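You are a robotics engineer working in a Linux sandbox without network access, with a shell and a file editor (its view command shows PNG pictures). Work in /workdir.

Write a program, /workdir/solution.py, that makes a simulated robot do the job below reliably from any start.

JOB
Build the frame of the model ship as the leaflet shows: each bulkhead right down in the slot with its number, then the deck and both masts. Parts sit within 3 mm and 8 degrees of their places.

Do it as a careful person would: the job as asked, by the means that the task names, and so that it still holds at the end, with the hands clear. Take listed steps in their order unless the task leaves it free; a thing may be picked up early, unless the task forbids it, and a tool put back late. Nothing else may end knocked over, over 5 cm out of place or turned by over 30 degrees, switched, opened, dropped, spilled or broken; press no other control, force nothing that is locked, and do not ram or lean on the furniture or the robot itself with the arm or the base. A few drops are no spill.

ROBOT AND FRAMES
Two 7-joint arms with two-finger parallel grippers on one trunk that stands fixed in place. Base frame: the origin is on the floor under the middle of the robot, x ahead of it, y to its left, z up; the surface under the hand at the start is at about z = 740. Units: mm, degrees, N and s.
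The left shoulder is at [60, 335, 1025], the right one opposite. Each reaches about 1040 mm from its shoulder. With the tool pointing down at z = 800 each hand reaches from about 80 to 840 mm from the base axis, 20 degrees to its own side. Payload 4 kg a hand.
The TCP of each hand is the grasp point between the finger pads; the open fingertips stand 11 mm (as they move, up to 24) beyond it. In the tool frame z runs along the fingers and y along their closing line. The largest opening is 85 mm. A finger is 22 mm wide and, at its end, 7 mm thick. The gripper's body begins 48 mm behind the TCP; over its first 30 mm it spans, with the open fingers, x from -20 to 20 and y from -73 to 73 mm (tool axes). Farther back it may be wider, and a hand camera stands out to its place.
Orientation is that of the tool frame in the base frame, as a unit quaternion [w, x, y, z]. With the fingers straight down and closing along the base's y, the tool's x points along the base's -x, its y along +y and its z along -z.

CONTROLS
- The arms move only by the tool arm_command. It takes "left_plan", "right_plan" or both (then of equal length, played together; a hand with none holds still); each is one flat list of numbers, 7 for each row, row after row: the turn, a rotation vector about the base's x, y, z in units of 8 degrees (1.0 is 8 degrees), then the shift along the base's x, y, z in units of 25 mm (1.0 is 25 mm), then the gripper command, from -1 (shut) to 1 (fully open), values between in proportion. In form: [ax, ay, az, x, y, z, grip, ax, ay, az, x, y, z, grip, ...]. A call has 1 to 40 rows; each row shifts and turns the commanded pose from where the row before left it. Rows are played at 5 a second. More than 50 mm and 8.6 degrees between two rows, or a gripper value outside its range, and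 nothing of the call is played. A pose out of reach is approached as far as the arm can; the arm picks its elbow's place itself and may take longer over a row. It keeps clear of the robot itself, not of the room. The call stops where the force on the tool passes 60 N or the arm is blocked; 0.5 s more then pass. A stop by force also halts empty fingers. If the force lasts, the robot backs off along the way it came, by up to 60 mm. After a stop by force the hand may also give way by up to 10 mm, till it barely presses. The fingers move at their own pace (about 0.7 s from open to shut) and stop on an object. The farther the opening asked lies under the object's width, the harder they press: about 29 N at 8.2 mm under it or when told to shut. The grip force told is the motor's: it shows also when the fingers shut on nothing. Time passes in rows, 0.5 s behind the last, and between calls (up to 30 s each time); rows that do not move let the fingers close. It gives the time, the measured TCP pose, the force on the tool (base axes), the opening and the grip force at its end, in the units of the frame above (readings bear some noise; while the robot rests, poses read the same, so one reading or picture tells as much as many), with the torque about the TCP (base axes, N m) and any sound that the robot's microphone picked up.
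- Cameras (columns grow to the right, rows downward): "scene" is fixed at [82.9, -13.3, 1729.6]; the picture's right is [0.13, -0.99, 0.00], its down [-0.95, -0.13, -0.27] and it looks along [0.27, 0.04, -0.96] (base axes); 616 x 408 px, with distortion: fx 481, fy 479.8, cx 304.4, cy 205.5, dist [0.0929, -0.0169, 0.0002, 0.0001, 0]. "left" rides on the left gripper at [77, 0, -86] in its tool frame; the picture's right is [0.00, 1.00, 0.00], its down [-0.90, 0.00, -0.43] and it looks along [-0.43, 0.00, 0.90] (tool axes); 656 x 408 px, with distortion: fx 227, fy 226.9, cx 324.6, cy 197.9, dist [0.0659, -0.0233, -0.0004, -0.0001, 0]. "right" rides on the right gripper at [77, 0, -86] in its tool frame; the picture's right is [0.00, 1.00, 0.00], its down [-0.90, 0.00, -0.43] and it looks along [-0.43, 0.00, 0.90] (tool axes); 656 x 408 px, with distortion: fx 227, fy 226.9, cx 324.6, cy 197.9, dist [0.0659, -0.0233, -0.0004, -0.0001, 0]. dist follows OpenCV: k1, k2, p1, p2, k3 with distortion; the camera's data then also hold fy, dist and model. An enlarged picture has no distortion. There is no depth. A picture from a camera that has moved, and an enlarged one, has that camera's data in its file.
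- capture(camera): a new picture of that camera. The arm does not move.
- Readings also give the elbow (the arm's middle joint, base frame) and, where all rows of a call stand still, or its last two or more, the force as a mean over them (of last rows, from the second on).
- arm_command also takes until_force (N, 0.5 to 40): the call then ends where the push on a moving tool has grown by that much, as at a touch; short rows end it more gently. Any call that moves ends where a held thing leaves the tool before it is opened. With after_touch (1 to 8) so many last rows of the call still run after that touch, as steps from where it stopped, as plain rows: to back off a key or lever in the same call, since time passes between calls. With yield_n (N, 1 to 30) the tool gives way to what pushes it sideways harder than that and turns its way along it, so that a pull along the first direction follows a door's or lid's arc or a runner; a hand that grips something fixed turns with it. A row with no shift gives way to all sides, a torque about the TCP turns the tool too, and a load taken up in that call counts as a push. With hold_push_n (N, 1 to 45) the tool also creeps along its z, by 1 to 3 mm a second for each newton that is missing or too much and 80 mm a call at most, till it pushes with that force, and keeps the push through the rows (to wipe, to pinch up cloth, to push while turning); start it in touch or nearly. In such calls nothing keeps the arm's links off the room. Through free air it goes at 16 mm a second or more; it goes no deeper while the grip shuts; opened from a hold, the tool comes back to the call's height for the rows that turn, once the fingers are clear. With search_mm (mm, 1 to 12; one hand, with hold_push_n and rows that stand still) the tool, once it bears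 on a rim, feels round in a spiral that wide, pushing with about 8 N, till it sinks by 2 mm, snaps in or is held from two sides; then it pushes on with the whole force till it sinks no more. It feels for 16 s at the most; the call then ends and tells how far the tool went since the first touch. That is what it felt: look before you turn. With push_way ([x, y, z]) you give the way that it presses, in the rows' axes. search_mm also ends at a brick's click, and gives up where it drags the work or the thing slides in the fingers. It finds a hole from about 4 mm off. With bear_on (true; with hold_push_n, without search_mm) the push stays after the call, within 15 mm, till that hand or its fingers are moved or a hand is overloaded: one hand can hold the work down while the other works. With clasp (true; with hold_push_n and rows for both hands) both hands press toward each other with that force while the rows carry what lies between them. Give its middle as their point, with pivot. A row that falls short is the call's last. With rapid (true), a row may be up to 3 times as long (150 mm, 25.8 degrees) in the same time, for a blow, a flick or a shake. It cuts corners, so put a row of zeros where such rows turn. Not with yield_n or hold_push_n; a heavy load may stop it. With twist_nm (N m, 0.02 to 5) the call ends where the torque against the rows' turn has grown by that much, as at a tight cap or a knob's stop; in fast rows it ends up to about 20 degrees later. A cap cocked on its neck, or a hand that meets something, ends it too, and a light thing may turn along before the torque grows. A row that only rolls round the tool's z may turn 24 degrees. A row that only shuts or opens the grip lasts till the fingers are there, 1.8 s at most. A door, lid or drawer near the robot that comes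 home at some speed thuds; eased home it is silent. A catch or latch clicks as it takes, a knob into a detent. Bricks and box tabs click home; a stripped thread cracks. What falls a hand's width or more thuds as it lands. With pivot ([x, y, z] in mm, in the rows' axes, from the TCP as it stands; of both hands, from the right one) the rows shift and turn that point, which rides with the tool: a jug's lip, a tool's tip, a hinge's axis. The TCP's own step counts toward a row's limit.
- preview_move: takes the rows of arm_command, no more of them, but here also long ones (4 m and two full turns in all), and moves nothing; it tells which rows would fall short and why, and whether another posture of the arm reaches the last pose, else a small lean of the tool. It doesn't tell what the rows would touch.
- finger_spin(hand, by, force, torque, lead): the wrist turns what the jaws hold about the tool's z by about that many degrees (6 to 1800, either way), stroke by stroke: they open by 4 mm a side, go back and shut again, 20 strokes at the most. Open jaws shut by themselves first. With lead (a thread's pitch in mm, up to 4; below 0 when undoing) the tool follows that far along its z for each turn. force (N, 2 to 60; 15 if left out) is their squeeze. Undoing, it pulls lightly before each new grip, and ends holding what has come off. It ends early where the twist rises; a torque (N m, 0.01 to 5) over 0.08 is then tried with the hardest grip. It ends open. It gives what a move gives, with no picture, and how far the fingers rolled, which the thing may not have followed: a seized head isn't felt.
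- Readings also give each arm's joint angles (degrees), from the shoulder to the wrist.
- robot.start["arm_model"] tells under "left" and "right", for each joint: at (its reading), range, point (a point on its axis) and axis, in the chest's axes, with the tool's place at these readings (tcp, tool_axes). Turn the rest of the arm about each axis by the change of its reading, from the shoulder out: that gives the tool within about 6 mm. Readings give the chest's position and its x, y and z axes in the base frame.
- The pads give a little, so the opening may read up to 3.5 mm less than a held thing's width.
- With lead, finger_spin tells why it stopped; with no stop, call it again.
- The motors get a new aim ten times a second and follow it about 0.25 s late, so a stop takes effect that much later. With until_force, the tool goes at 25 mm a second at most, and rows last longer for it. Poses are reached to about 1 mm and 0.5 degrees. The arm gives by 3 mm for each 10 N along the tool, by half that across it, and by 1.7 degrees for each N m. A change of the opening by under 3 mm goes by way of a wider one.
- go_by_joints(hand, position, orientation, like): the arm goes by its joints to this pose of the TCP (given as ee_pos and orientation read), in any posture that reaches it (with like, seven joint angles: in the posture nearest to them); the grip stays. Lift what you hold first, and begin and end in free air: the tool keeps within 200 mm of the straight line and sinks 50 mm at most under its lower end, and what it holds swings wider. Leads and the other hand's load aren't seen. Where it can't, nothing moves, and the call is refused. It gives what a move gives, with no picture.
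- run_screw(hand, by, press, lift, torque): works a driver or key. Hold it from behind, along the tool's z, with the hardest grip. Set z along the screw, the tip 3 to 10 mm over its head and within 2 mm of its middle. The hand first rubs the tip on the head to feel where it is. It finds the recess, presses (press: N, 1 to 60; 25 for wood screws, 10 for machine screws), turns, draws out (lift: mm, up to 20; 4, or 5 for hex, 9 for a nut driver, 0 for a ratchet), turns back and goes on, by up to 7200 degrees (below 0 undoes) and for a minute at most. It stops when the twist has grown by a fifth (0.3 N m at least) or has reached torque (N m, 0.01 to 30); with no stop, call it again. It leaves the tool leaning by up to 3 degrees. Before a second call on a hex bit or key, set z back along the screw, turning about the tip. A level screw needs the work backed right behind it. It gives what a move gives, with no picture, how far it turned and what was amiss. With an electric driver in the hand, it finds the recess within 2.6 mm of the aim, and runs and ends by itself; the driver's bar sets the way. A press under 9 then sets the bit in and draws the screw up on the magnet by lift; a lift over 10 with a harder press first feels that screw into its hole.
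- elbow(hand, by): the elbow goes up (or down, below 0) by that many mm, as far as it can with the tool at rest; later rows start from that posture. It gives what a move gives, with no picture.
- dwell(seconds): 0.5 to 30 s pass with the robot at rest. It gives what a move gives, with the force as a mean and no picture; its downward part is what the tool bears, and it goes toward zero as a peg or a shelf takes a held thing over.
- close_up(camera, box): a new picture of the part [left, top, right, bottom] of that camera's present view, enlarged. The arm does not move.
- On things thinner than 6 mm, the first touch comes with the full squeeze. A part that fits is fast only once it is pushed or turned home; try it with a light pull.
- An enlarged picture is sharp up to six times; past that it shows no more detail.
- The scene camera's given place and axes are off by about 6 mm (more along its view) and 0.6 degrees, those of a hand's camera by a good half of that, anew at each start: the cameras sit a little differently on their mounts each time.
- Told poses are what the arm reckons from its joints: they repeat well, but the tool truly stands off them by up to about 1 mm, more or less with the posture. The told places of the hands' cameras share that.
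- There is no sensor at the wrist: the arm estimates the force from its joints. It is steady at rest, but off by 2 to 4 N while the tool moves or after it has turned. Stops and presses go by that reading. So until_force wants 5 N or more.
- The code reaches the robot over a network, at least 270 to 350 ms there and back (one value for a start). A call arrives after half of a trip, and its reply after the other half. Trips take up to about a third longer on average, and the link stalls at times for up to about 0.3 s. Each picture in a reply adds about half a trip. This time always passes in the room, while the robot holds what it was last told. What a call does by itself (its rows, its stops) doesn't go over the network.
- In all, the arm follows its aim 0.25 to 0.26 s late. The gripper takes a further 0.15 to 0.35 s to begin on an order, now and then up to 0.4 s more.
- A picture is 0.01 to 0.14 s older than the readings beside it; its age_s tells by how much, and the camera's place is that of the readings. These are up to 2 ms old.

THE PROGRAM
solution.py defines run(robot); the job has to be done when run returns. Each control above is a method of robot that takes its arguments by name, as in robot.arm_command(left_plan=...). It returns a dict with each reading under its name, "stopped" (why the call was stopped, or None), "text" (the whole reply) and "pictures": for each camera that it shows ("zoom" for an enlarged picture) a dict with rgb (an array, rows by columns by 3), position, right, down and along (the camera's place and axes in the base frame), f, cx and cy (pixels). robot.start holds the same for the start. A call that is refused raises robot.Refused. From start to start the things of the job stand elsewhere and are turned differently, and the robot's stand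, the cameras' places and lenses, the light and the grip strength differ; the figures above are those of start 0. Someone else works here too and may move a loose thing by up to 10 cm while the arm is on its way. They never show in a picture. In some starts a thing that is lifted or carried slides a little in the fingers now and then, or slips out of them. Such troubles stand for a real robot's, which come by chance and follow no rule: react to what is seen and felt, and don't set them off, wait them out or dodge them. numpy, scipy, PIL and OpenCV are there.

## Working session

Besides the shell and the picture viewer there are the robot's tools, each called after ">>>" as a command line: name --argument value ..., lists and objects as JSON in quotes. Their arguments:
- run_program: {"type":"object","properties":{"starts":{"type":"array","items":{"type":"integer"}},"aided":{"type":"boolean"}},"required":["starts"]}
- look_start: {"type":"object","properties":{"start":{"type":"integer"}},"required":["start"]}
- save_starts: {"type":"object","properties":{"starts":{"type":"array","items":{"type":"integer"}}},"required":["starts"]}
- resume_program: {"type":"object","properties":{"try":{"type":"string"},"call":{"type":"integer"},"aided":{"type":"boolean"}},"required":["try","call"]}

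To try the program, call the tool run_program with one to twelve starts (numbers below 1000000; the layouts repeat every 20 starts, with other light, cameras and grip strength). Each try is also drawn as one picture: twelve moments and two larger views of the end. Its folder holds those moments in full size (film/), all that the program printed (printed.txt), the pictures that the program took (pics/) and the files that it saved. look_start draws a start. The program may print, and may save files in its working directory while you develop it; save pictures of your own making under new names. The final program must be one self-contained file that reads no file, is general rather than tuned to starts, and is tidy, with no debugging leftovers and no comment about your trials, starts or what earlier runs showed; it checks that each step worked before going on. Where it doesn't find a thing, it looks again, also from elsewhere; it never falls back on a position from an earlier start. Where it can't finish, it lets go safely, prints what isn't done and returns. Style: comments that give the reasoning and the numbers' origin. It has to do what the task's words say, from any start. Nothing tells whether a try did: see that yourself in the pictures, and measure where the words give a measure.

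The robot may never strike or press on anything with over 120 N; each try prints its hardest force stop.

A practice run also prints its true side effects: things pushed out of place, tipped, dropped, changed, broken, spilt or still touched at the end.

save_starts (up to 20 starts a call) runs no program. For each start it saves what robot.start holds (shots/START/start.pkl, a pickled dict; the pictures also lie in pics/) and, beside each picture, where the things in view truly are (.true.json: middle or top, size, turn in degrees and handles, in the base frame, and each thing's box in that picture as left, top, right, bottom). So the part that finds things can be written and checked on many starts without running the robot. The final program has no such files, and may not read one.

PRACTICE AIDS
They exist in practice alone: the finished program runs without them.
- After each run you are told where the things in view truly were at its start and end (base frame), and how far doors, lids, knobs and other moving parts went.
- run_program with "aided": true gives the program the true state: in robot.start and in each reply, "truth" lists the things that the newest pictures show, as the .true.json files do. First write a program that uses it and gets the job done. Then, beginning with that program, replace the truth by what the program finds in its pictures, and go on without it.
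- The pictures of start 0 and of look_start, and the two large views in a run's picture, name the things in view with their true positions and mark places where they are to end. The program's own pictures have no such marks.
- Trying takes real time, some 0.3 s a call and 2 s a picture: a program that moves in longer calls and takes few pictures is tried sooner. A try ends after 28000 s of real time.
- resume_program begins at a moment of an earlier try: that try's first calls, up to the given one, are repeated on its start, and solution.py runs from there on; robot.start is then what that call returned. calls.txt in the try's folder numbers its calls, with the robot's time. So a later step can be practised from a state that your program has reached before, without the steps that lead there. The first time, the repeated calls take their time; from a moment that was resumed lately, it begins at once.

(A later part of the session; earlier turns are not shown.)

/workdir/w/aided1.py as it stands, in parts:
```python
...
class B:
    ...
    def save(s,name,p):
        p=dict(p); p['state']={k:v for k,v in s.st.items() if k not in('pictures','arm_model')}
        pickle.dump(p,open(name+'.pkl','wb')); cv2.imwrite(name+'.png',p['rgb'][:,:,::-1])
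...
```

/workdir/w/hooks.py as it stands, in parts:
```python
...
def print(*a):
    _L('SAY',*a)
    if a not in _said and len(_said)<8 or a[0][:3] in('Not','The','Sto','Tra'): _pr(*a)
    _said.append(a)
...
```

>>> run_program --starts '[117,118,119,120,121,122,123,124,125,126]' --aided false

```text
start 117: the program ran to its end; ended at 511 s after 305 calls; force stops 0; side effects: none; picture: runs/022_start117/film.png
truly, at the start (base frame, mm): bulkhead middle [385.0, 268.0, 796.0], turned 0.0 degrees; bulkhead middle [489.0, -268.0, 794.0], turned 0.0 degrees; bulkhead middle [333.0, -268.0, 793.0], turned 0.0 degrees; bulkhead middle [437.0, 268.0, 792.0], turned 0.0 degrees; bulkhead middle [437.0, -268.0, 793.0], turned 0.0 degrees; bulkhead middle [333.0, 268.0, 793.0], turned 0.0 degrees; bulkhead middle [489.0, 268.0, 794.0], turned 0.0 degrees; bulkhead middle [385.0, -268.0, 796.0], turned 0.0 degrees; deck middle [303.0, -1.0, 768.0], turned -90.0 degrees; tall mast middle [265.0, 215.0, 819.0], turned -90.0 degrees; short mast middle [265.0, -215.0, 805.0], turned -90.0 degrees; ship leaflet middle [679.0, 29.0, 873.0], turned -81.0 degrees; keel middle [443.0, 0.0, 798.0], turned -90.0 degrees; ship project board middle [375.0, 0.0, 770.0], turned -90.0 degrees
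truly, at the end (base frame, mm): bulkhead middle [442.0, 133.0, 814.0], turned -90.0 degrees; bulkhead middle [443.0, 95.0, 812.0], turned 90.0 degrees; bulkhead middle [443.0, 57.0, 811.0], turned 90.0 degrees; bulkhead middle [443.0, 19.0, 810.0], turned -90.0 degrees; bulkhead middle [443.0, -19.0, 811.0], turned 90.0 degrees; bulkhead middle [443.0, -57.0, 811.0], turned -90.0 degrees; bulkhead middle [443.0, -95.0, 812.0], turned -90.0 degrees; bulkhead middle [443.0, -133.0, 814.0], turned 89.0 degrees; deck middle [442.0, -7.0, 838.0], turned -90.0 degrees; tall mast middle [442.0, 38.0, 869.0], turned -90.0 degrees; short mast middle [443.0, -76.0, 855.0], turned -90.0 degrees; keel middle [443.0, 0.0, 798.0], turned -90.0 degrees
truly, parts that move: brown carton left top flap turns from 90 (shut) to 0 (open) degrees: 0 at the start, 0 to 0 on the way, 0 at the end; brown carton left wall turns from 90 (shut) to 0 (open) degrees: 2 at the start, 2 to 2 on the way, 2 at the end; brown carton left bottom flap turns from 90 (shut) to 0 (open) degrees: 0 at the start, 0 to 0 on the way, 0 at the end
The ship's frame is built.

start 118: the program ran to its end; ended at 532 s after 307 calls; force stops 0; side effects: none; picture: runs/022_start118/film.png
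truly, at the start (base frame, mm): bulkhead middle [385.0, 318.0, 796.0], turned 0.0 degrees; bulkhead middle [489.0, -218.0, 794.0], turned 0.0 degrees; bulkhead middle [333.0, -218.0, 793.0], turned 0.0 degrees; bulkhead middle [437.0, 318.0, 792.0], turned 0.0 degrees; bulkhead middle [437.0, -218.0, 793.0], turned 0.0 degrees; bulkhead middle [333.0, 318.0, 793.0], turned 0.0 degrees; bulkhead middle [489.0, 318.0, 794.0], turned 0.0 degrees; bulkhead middle [385.0, -218.0, 796.0], turned 0.0 degrees; deck middle [303.0, 49.0, 768.0], turned -90.0 degrees; tall mast middle [265.0, 265.0, 819.0], turned -90.0 degrees; short mast middle [265.0, -165.0, 805.0], turned -90.0 degrees; keel middle [443.0, 50.0, 798.0], turned -90.0 degrees; ship project board middle [375.0, 50.0, 770.0], turned -90.0 degrees; ship leaflet middle [670.0, 56.0, 873.0], turned -98.0 degrees; red tape gun middle [619.0, -506.0, 769.0], turned 10.0 degrees
truly, at the end (base frame, mm): bulkhead middle [442.0, 183.0, 814.0], turned -90.0 degrees; bulkhead middle [443.0, 145.0, 812.0], turned 90.0 degrees; bulkhead middle [443.0, 107.0, 811.0], turned 90.0 degrees; bulkhead middle [443.0, 69.0, 810.0], turned -90.0 degrees; bulkhead middle [443.0, 31.0, 811.0], turned 90.0 degrees; bulkhead middle [443.0, -7.0, 811.0], turned -90.0 degrees; bulkhead middle [443.0, -45.0, 812.0], turned -90.0 degrees; bulkhead middle [443.0, -83.0, 814.0], turned 90.0 degrees; deck middle [442.0, 44.0, 838.0], turned -90.0 degrees; tall mast middle [443.0, 88.0, 869.0], turned -90.0 degrees; short mast middle [443.0, -26.0, 855.0], turned -90.0 degrees; keel middle [443.0, 50.0, 798.0], turned -90.0 degrees; ship project board middle [375.0, 50.0, 770.0], turned -90.0 degrees; ship leaflet middle [670.0,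 56.0, 873.0], turned -98.0 degrees
truly, parts that move: brown carton left top flap turns from 90 (shut) to 0 (open) degrees: 0 at the start, 0 to 0 on the way, 0 at the end; brown carton left wall turns from 90 (shut) to 0 (open) degrees: 2 at the start, 2 to 2 on the way, 2 at the end; brown carton left bottom flap turns from 90 (shut) to 0 (open) degrees: 0 at the start, 0 to 0 on the way, 0 at the end
The ship's frame is built.

start 119: the program ran to its end; ended at 560 s after 308 calls; force stops 0; side effects: none; picture: runs/022_start119/film.png
truly, at the start (base frame, mm): bulkhead middle [385.0, 268.0, 796.0], turned 0.0 degrees; bulkhead middle [489.0, -268.0, 794.0], turned 0.0 degrees; bulkhead middle [333.0, -268.0, 793.0], turned 0.0 degrees; bulkhead middle [437.0, 268.0, 792.0], turned 0.0 degrees; bulkhead middle [437.0, -268.0, 793.0], turned 0.0 degrees; bulkhead middle [333.0, 268.0, 793.0], turned 0.0 degrees; bulkhead middle [489.0, 268.0, 794.0], turned 0.0 degrees; bulkhead middle [385.0, -268.0, 796.0], turned 0.0 degrees; deck middle [303.0, -1.0, 768.0], turned -90.0 degrees; tall mast middle [265.0, 215.0, 819.0], turned -90.0 degrees; short mast middle [265.0, -215.0, 805.0], turned -90.0 degrees; ship leaflet middle [644.0, 87.0, 873.0], turned -91.0 degrees; keel middle [443.0, 0.0, 798.0], turned -90.0 degrees; ship project board middle [375.0, 0.0, 770.0], turned -90.0 degrees; red tape gun middle [619.0, -556.0, 769.0], turned 10.0 degrees
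truly, at the end (base frame, mm): bulkhead middle [443.0, 133.0, 814.0], turned -90.0 degrees; bulkhead middle [443.0, 95.0, 812.0], turned 90.0 degrees; bulkhead middle [443.0, 57.0, 811.0], turned 90.0 degrees; bulkhead middle [443.0, 19.0, 810.0], turned -90.0 degrees; bulkhead middle [443.0, -19.0, 811.0], turned 90.0 degrees; bulkhead middle [443.0, -57.0, 811.0], turned -90.0 degrees; bulkhead middle [443.0, -95.0, 812.0], turned -90.0 degrees; bulkhead middle [443.0, -133.0, 814.0], turned 90.0 degrees; deck middle [443.0, -6.0, 838.0], turned -90.0 degrees; tall mast middle [443.0, 38.0, 869.0], turned -89.0 degrees; short mast middle [443.0, -76.0, 855.0], turned -90.0 degrees; ship leaflet middle [644.0, 87.0, 873.0], turned -91.0 degrees; keel middle [443.0, 0.0, 798.0], turned -90.0 degrees
truly, parts that move: brown carton left top flap turns from 90 (shut) to 0 (open) degrees: 0 at the start, 0 to 0 on the way, 0 at the end; brown carton left wall turns from 90 (shut) to 0 (open) degrees: 2 at the start, 2 to 2 on the way, 2 at the end
The ship's frame is built.

start 120: the program ran to its end; ended at 513 s after 305 calls; force stops 0; side effects: none; picture: runs/022_start120/film.png
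truly, at the start (base frame, mm): bulkhead middle [385.0, 268.0, 796.0], turned 0.0 degrees; bulkhead middle [489.0, -268.0, 794.0], turned 0.0 degrees; bulkhead middle [333.0, -268.0, 793.0], turned 0.0 degrees; bulkhead middle [437.0, 268.0, 792.0], turned 0.0 degrees; bulkhead middle [437.0, -268.0, 793.0], turned 0.0 degrees; bulkhead middle [333.0, 268.0, 793.0], turned 0.0 degrees; bulkhead middle [489.0, 268.0, 794.0], turned 0.0 degrees; bulkhead middle [385.0, -268.0, 796.0], turned 0.0 degrees; deck middle [303.0, -1.0, 768.0], turned -90.0 degrees; tall mast middle [265.0, 215.0, 819.0], turned -90.0 degrees; short mast middle [265.0, -215.0, 805.0], turned -90.0 degrees; red tape gun middle [619.0, -556.0, 769.0], turned 10.0 degrees; keel middle [443.0, 0.0, 798.0], turned -90.0 degrees; ship leaflet middle [657.0, 39.0, 873.0], turned -94.0 degrees; ship project board middle [375.0, 0.0, 770.0], turned -90.0 degrees
truly, at the end (base frame, mm): bulkhead middle [443.0, 133.0, 814.0], turned -90.0 degrees; bulkhead middle [443.0, 95.0, 812.0], turned 90.0 degrees; bulkhead middle [443.0, 57.0, 811.0], turned 90.0 degrees; bulkhead middle [443.0, 19.0, 810.0], turned -90.0 degrees; bulkhead middle [443.0, -19.0, 811.0], turned 90.0 degrees; bulkhead middle [443.0, -57.0, 811.0], turned -90.0 degrees; bulkhead middle [443.0, -95.0, 812.0], turned -90.0 degrees; bulkhead middle [443.0, -133.0, 814.0], turned 90.0 degrees; deck middle [442.0, -6.0, 838.0], turned -90.0 degrees; tall mast middle [443.0, 38.0, 869.0], turned -90.0 degrees; short mast middle [443.0, -76.0, 855.0], turned -90.0 degrees; ship leaflet middle [657.0, 39.0, 873.0], turned -94.0 degrees; keel middle [443.0, 0.0, 798.0], turned -90.0 degrees
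truly, parts that move: brown carton left wall turns from 90 (shut) to 0 (open) degrees: 2 at the start, 2 to 2 on the way, 2 at the end; brown carton left top flap turns from 90 (shut) to 0 (open) degrees: 0 at the start, 0 to 0 on the way, 0 at the end
The ship's frame is built.

start 121: the program ran to its end; ended at 678 s after 346 calls; force stops 0; side effects: none; picture: runs/022_start121/film.png
truly, at the start (base frame, mm): bulkhead middle [435.0, 268.0, 796.0], turned 0.0 degrees; bulkhead middle [539.0, -268.0, 794.0], turned 0.0 degrees; bulkhead middle [383.0, -268.0, 793.0], turned 0.0 degrees; bulkhead middle [487.0, 268.0, 792.0], turned 0.0 degrees; bulkhead middle [487.0, -268.0, 793.0], turned 0.0 degrees; bulkhead middle [383.0, 268.0, 793.0], turned 0.0 degrees; bulkhead middle [539.0, 268.0, 794.0], turned 0.0 degrees; bulkhead middle [435.0, -268.0, 796.0], turned 0.0 degrees; deck middle [353.0, -1.0, 768.0], turned -90.0 degrees; tall mast middle [315.0, 215.0, 819.0], turned -90.0 degrees; short mast middle [315.0, -215.0, 805.0], turned -90.0 degrees; keel middle [493.0, 0.0, 798.0], turned -90.0 degrees; ship project board middle [425.0, 0.0, 770.0], turned -90.0 degrees; ship leaflet middle [711.0, -77.0, 873.0], turned -89.0 degrees; red tape gun middle [669.0, -556.0, 769.0], turned 10.0 degrees
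truly, at the end (base frame, mm): bulkhead middle [493.0, 133.0, 814.0], turned -90.0 degrees; bulkhead middle [493.0, 95.0, 812.0], turned 90.0 degrees; bulkhead middle [493.0, 57.0, 811.0], turned 90.0 degrees; bulkhead middle [493.0, 20.0, 810.0], turned -90.0 degrees; bulkhead middle [493.0, -18.0, 811.0], turned 90.0 degrees; bulkhead middle [493.0, -57.0, 811.0], turned -90.0 degrees; bulkhead middle [493.0, -95.0, 812.0], turned -90.0 degrees; bulkhead middle [493.0, -133.0, 814.0], turned 90.0 degrees; deck middle [492.0, -6.0, 838.0], turned -90.0 degrees; tall mast middle [492.0, 38.0, 869.0], turned -76.0 degrees; short mast middle [493.0, -75.0, 855.0], turned -90.0 degrees; keel middle [493.0, 0.0, 798.0], turned -90.0 degrees; ship leaflet middle [711.0, -77.0, 873.0], turned -89.0 degrees
truly, parts that move: brown carton left wall turns from 90 (shut) to 0 (open) degrees: 2 at the start, 2 to 2 on the way, 2 at the end; brown carton left bottom flap turns from 90 (shut) to 0 (open) degrees: 0 at the start, 0 to 0 on the way, 0 at the end; brown carton left top flap turns from 90 (shut) to 0 (open) degrees: 0 at the start, 0 to 0 on the way, 0 at the end
bulkhead 7: it slipped out of the fingers
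tall mast: it slipped out of the fingers
The ship's frame is built.

start 122: the program ran to its end; ended at 784 s after 407 calls; force stops 0; side effects: none; picture: runs/022_start122/film.png
truly, at the start (base frame, mm): bulkhead middle [385.0, 268.0, 796.0], turned 0.0 degrees; bulkhead middle [489.0, -268.0, 794.0], turned 0.0 degrees; bulkhead middle [333.0, -268.0, 793.0], turned 0.0 degrees; bulkhead middle [437.0, 268.0, 792.0], turned 0.0 degrees; bulkhead middle [437.0, -268.0, 793.0], turned 0.0 degrees; bulkhead middle [333.0, 268.0, 793.0], turned 0.0 degrees; bulkhead middle [489.0, 268.0, 794.0], turned 0.0 degrees; bulkhead middle [385.0, -268.0, 796.0], turned 0.0 degrees; deck middle [303.0, -1.0, 768.0], turned -90.0 degrees; tall mast middle [265.0, 215.0, 819.0], turned -90.0 degrees; short mast middle [265.0, -215.0, 805.0], turned -90.0 degrees; ship leaflet middle [684.0, 19.0, 873.0], turned -86.0 degrees; keel middle [443.0, 0.0, 798.0], turned -90.0 degrees; ship project board middle [375.0, 0.0, 770.0], turned -90.0 degrees
truly, at the end (base frame, mm): bulkhead middle [443.0, 133.0, 814.0], turned -90.0 degrees; bulkhead middle [443.0, 95.0, 812.0], turned -90.0 degrees; bulkhead middle [443.0, 57.0, 811.0], turned 90.0 degrees; bulkhead middle [443.0, 19.0, 810.0], turned -90.0 degrees; bulkhead middle [443.0, -19.0, 811.0], turned 90.0 degrees; bulkhead middle [443.0, -57.0, 811.0], turned -93.0 degrees; bulkhead middle [443.0, -95.0, 812.0], turned -90.0 degrees; bulkhead middle [443.0, -133.0, 814.0], turned 90.0 degrees; deck middle [443.0, -7.0, 838.0], turned -90.0 degrees; tall mast middle [443.0, 38.0, 869.0], turned -90.0 degrees; short mast middle [443.0, -76.0, 855.0], turned -90.0 degrees; keel middle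 [443.0, 0.0, 798.0], turned -90.0 degrees
truly, parts that move: brown carton left top flap turns from 90 (shut) to 0 (open) degrees: 0 at the start, 0 to 0 on the way, 0 at the end; brown carton left wall turns from 90 (shut) to 0 (open) degrees: 2 at the start, 2 to 2 on the way, 2 at the end; brown carton left bottom flap turns from 90 (shut) to 0 (open) degrees: 0 at the start, 0 to 0 on the way, 0 at the end
bulkhead 3: it slipped out of the fingers
bulkhead 7: it slipped out of the fingers
The ship's frame is built.

start 123: the program ran to its end; ended at 540 s after 309 calls; force stops 0; side effects: none; picture: runs/022_start123/film.png
truly, at the start (base frame, mm): bulkhead middle [435.0, 218.0, 796.0], turned 0.0 degrees; bulkhead middle [539.0, -318.0, 794.0], turned 0.0 degrees; bulkhead middle [383.0, -318.0, 793.0], turned 0.0 degrees; bulkhead middle [487.0, 218.0, 792.0], turned 0.0 degrees; bulkhead middle [487.0, -318.0, 793.0], turned 0.0 degrees; bulkhead middle [383.0, 218.0, 793.0], turned 0.0 degrees; bulkhead middle [539.0, 218.0, 794.0], turned 0.0 degrees; bulkhead middle [435.0, -318.0, 796.0], turned 0.0 degrees; deck middle [353.0, -51.0, 768.0], turned -90.0 degrees; tall mast middle [315.0, 165.0, 819.0], turned -90.0 degrees; short mast middle [315.0, -265.0, 805.0], turned -90.0 degrees; keel middle [493.0, -50.0, 798.0], turned -90.0 degrees; ship leaflet middle [701.0, -119.0, 873.0], turned -95.0 degrees; ship project board middle [425.0, -50.0, 770.0], turned -90.0 degrees
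truly, at the end (base frame, mm): bulkhead middle [493.0, 84.0, 814.0], turned -90.0 degrees; bulkhead middle [493.0, 46.0, 812.0], turned 90.0 degrees; bulkhead middle [493.0, 8.0, 811.0], turned 90.0 degrees; bulkhead middle [493.0, -30.0, 810.0], turned -90.0 degrees; bulkhead middle [493.0, -68.0, 811.0], turned 90.0 degrees; bulkhead middle [493.0, -106.0, 811.0], turned -90.0 degrees; bulkhead middle [493.0, -144.0, 812.0], turned -90.0 degrees; bulkhead middle [493.0, -182.0, 814.0], turned 90.0 degrees; deck middle [493.0, -55.0, 838.0], turned -90.0 degrees; tall mast middle [492.0, -11.0, 869.0], turned -89.0 degrees; short mast middle [493.0, -125.0, 855.0], turned -90.0 degrees; keel middle [493.0, -49.0, 798.0], turned -90.0 degrees; ship project board middle [425.0, -50.0, 770.0], turned -90.0 degrees; ship leaflet middle [701.0, -119.0, 873.0], turned -95.0 degrees
truly, parts that move: brown carton left wall turns from 90 (shut) to 0 (open) degrees: 2 at the start, 2 to 2 on the way, 2 at the end; brown carton left bottom flap turns from 90 (shut) to 0 (open) degrees: 0 at the start, 0 to 0 on the way, 0 at the end; brown carton left top flap turns from 90 (shut) to 0 (open) degrees: 0 at the start, 0 to 0 on the way, 0 at the end
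The ship's frame is built.

start 124: the program ran to its end; ended at 956 s after 402 calls; force stops 0; side effects: none; picture: runs/022_start124/film.png
truly, at the start (base frame, mm): bulkhead middle [435.0, 318.0, 796.0], turned 0.0 degrees; bulkhead middle [539.0, -218.0, 794.0], turned 0.0 degrees; bulkhead middle [383.0, -218.0, 793.0], turned 0.0 degrees; bulkhead middle [487.0, 318.0, 792.0], turned 0.0 degrees; bulkhead middle [487.0, -218.0, 793.0], turned 0.0 degrees; bulkhead middle [383.0, 318.0, 793.0], turned 0.0 degrees; bulkhead middle [539.0, 318.0, 794.0], turned 0.0 degrees; bulkhead middle [435.0, -218.0, 796.0], turned 0.0 degrees; deck middle [353.0, 49.0, 768.0], turned -90.0 degrees; tall mast middle [315.0, 265.0, 819.0], turned -90.0 degrees; short mast middle [315.0, -165.0, 805.0], turned -90.0 degrees; keel middle [493.0, 50.0, 798.0], turned -90.0 degrees; ship project board middle [425.0, 50.0, 770.0], turned -90.0 degrees; ship leaflet middle [723.0, 49.0, 873.0], turned -100.0 degrees
truly, at the end (base frame, mm): bulkhead middle [493.0, 183.0, 814.0], turned -90.0 degrees; bulkhead middle [493.0, 145.0, 812.0], turned -90.0 degrees; bulkhead middle [493.0, 107.0, 811.0], turned 87.0 degrees; bulkhead middle [493.0, 69.0, 810.0], turned -90.0 degrees; bulkhead middle [493.0, 31.0, 811.0], turned 90.0 degrees; bulkhead middle [493.0, -7.0, 811.0], turned -90.0 degrees; bulkhead middle [493.0, -45.0, 812.0], turned -90.0 degrees; bulkhead middle [493.0, -83.0, 814.0], turned 90.0 degrees; deck middle [492.0, 43.0, 838.0], turned -90.0 degrees; tall mast middle [493.0, 88.0, 869.0], turned -90.0 degrees; short mast middle [493.0, -26.0, 855.0], turned -90.0 degrees; keel middle [493.0, 50.0, 798.0], turned -90.0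 degrees; ship project board middle [425.0, 50.0, 770.0], turned -90.0 degrees
truly, parts that move: brown carton left wall turns from 90 (shut) to 0 (open) degrees: 2 at the start, 2 to 2 on the way, 2 at the end; brown carton left bottom flap turns from 90 (shut) to 0 (open) degrees: 0 at the start, 0 to 0 on the way, 0 at the end; brown carton left top flap turns from 90 (shut) to 0 (open) degrees: 0 at the start, 0 to 0 on the way, 0 at the end
bulkhead 2: it slipped out of the fingers
bulkhead 2: there is no room for the fingers around it
The ship's frame is built.

start 125: the program ran to its end; ended at 518 s after 307 calls; force stops 0; side effects: none; picture: runs/022_start125/film.png
truly, at the start (base frame, mm): bulkhead middle [385.0, 318.0, 796.0], turned 0.0 degrees; bulkhead middle [489.0, -218.0, 794.0], turned 0.0 degrees; bulkhead middle [333.0, -218.0, 793.0], turned 0.0 degrees; bulkhead middle [437.0, 318.0, 792.0], turned 0.0 degrees; bulkhead middle [437.0, -218.0, 793.0], turned 0.0 degrees; bulkhead middle [333.0, 318.0, 793.0], turned 0.0 degrees; bulkhead middle [489.0, 318.0, 794.0], turned 0.0 degrees; bulkhead middle [385.0, -218.0, 796.0], turned 0.0 degrees; deck middle [303.0, 49.0, 768.0], turned -90.0 degrees; tall mast middle [265.0, 265.0, 819.0], turned -90.0 degrees; short mast middle [265.0, -165.0, 805.0], turned -90.0 degrees; ship leaflet middle [655.0, 32.0, 873.0], turned -87.0 degrees; keel middle [443.0, 50.0, 798.0], turned -90.0 degrees; ship project board middle [375.0, 50.0, 770.0], turned -90.0 degrees; red tape gun middle [619.0, -506.0, 769.0], turned 10.0 degrees
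truly, at the end (base frame, mm): bulkhead middle [443.0, 183.0, 814.0], turned -90.0 degrees; bulkhead middle [443.0, 145.0, 812.0], turned 90.0 degrees; bulkhead middle [443.0, 107.0, 811.0], turned 90.0 degrees; bulkhead middle [443.0, 69.0, 810.0], turned -90.0 degrees; bulkhead middle [443.0, 31.0, 811.0], turned 90.0 degrees; bulkhead middle [443.0, -7.0, 811.0], turned -90.0 degrees; bulkhead middle [443.0, -45.0, 812.0], turned -90.0 degrees; bulkhead middle [443.0, -83.0, 814.0], turned 89.0 degrees; deck middle [442.0, 44.0, 838.0], turned -90.0 degrees; tall mast middle [443.0, 88.0, 869.0], turned -90.0 degrees; short mast middle [443.0, -26.0, 855.0], turned -90.0 degrees; keel middle [443.0, 50.0, 798.0], turned -90.0 degrees; ship project board middle [375.0, 50.0, 770.0], turned -90.0 degrees; ship leaflet middle [655.0, 32.0, 873.0], turned -87.0 degrees
truly, parts that move: brown carton left top flap turns from 90 (shut) to 0 (open) degrees: 0 at the start, 0 to 0 on the way, 0 at the end; brown carton left wall turns from 90 (shut) to 0 (open) degrees: 2 at the start, 2 to 2 on the way, 2 at the end
The ship's frame is built.

start 126: the program ran to its end; ended at 536 s after 307 calls; force stops 0; side effects: none; picture: runs/022_start126/film.png
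truly, at the start (base frame, mm): bulkhead middle [385.0, 268.0, 796.0], turned 0.0 degrees; bulkhead middle [489.0, -268.0, 794.0], turned 0.0 degrees; bulkhead middle [333.0, -268.0, 793.0], turned 0.0 degrees; bulkhead middle [437.0, 268.0, 792.0], turned 0.0 degrees; bulkhead middle [437.0, -268.0, 793.0], turned 0.0 degrees; bulkhead middle [333.0, 268.0, 793.0], turned 0.0 degrees; bulkhead middle [489.0, 268.0, 794.0], turned 0.0 degrees; bulkhead middle [385.0, -268.0, 796.0], turned 0.0 degrees; deck middle [303.0, -1.0, 768.0], turned -90.0 degrees; tall mast middle [265.0, 215.0, 819.0], turned -90.0 degrees; short mast middle [265.0, -215.0, 805.0], turned -90.0 degrees; keel middle [443.0, 0.0, 798.0], turned -90.0 degrees; ship leaflet middle [687.0, -36.0, 873.0], turned -96.0 degrees; ship project board middle [375.0, 0.0, 770.0], turned -90.0 degrees
truly, at the end (base frame, mm): bulkhead middle [443.0, 133.0, 814.0], turned -90.0 degrees; bulkhead middle [443.0, 95.0, 812.0], turned 90.0 degrees; bulkhead middle [443.0, 57.0, 811.0], turned 90.0 degrees; bulkhead middle [443.0, 19.0, 810.0], turned -90.0 degrees; bulkhead middle [443.0, -19.0, 811.0], turned 90.0 degrees; bulkhead middle [443.0, -57.0, 811.0], turned -90.0 degrees; bulkhead middle [443.0, -95.0, 812.0], turned -90.0 degrees; bulkhead middle [442.0, -133.0, 814.0], turned 90.0 degrees; deck middle [443.0, -7.0, 838.0], turned -90.0 degrees; tall mast middle [442.0, 38.0, 869.0], turned -90.0 degrees; short mast middle [442.0, -76.0, 855.0], turned -91.0 degrees; keel middle [443.0, 0.0, 798.0], turned -90.0 degrees
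truly, parts that move: brown carton left top flap turns from 90 (shut) to 0 (open) degrees: 0 at the start, 0 to 0 on the way, 0 at the end; brown carton left wall turns from 90 (shut) to 0 (open) degrees: 2 at the start, 2 to 2 on the way, 2 at the end
The ship's frame is built.
```

View /workdir/runs/022_start121/film.png

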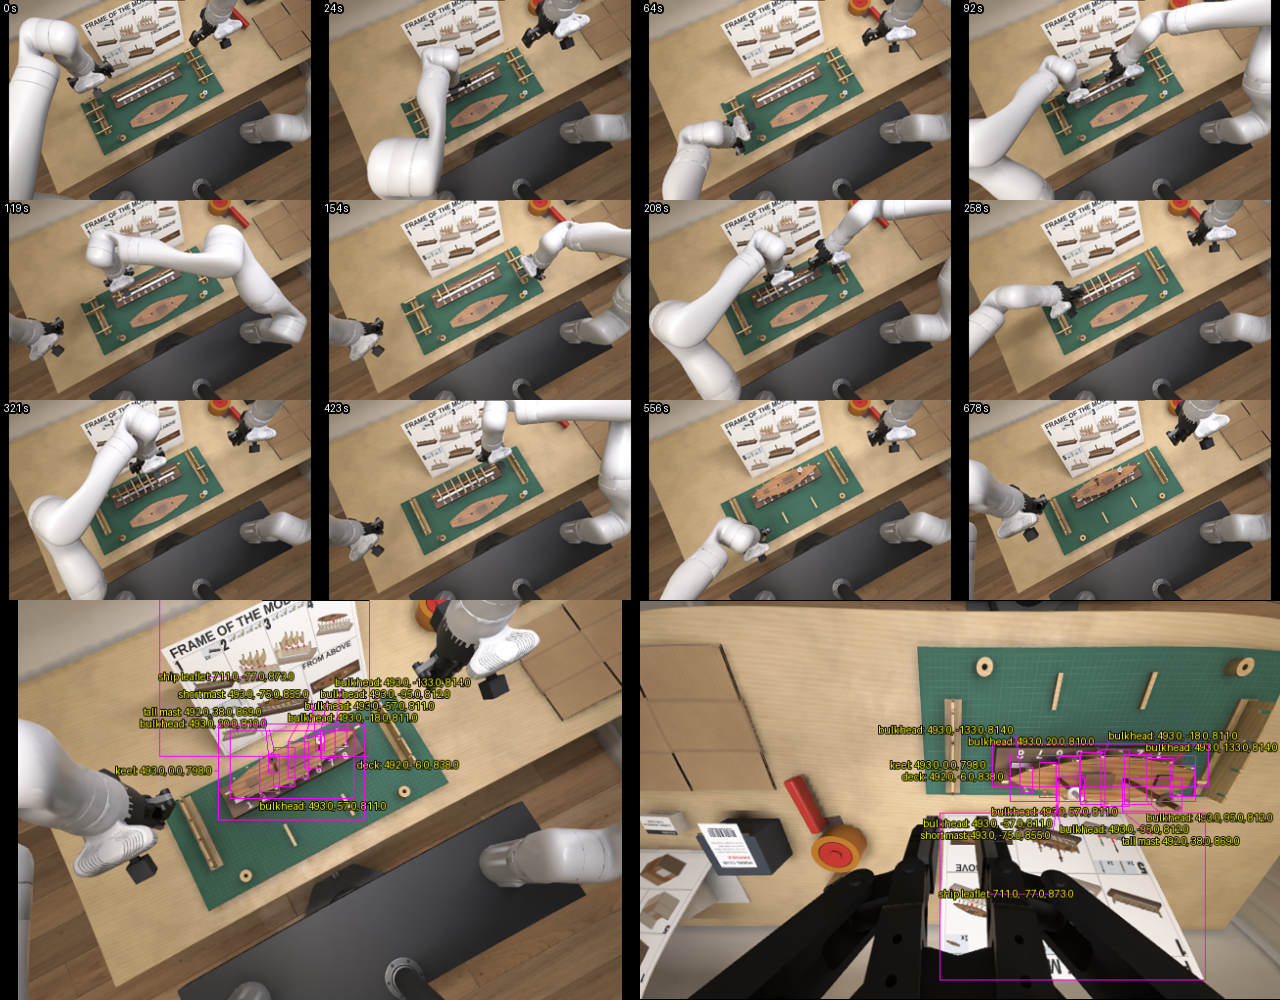

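View /workdir/runs/022_start124/film.png

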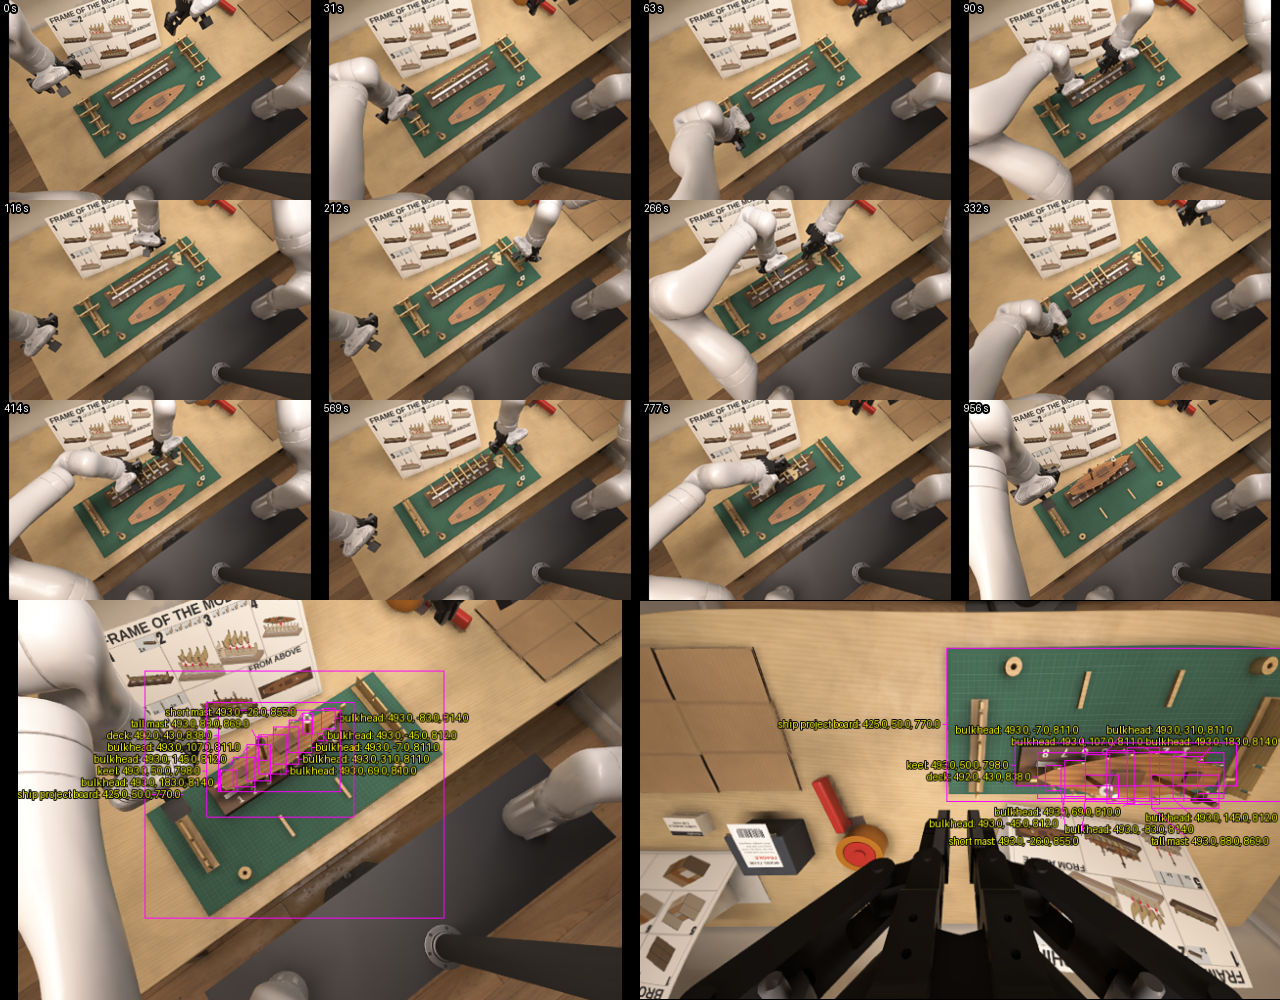

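```bash
cd /workdir; ls runs/022_start121 runs/022_start121/film; ls runs/022_start121/pics | tail -12
```

```text
runs/022_start121:
calls.txt
film
film.png
pics
printed.txt
solution.py

runs/022_start121/film:
00_0s.png
01_24s.png
02_64s.png
03_92s.png
04_119s.png
05_154s.png
06_208s.png
07_258s.png
08_321s.png
09_423s.png
10_556s.png
11_678s.png
378_zoom.json
378_zoom.png
379_zoom.json
379_zoom.png
383_zoom.json
383_zoom.png
384_zoom.json
384_zoom.png
386_zoom.json
386_zoom.png
387_zoom.json
387_zoom.png
```

```bash
cd /workdir; python3 -c "
from PIL import Image
ims=[Image.open(f'runs/022_start121/pics/{n}_zoom.png') for n in (383,384,386,387)]
w,h=ims[0].size
o=Image.new('RGB',(2*w,2*h))
for i,m in enumerate(ims): o.paste(m.resize((w,h)),((i%2)*w,(i//2)*h))
o.thumbnail((1500,1500)); o.save('w/o.png'); print(o.size)"
```

```text
(1312, 824)
```

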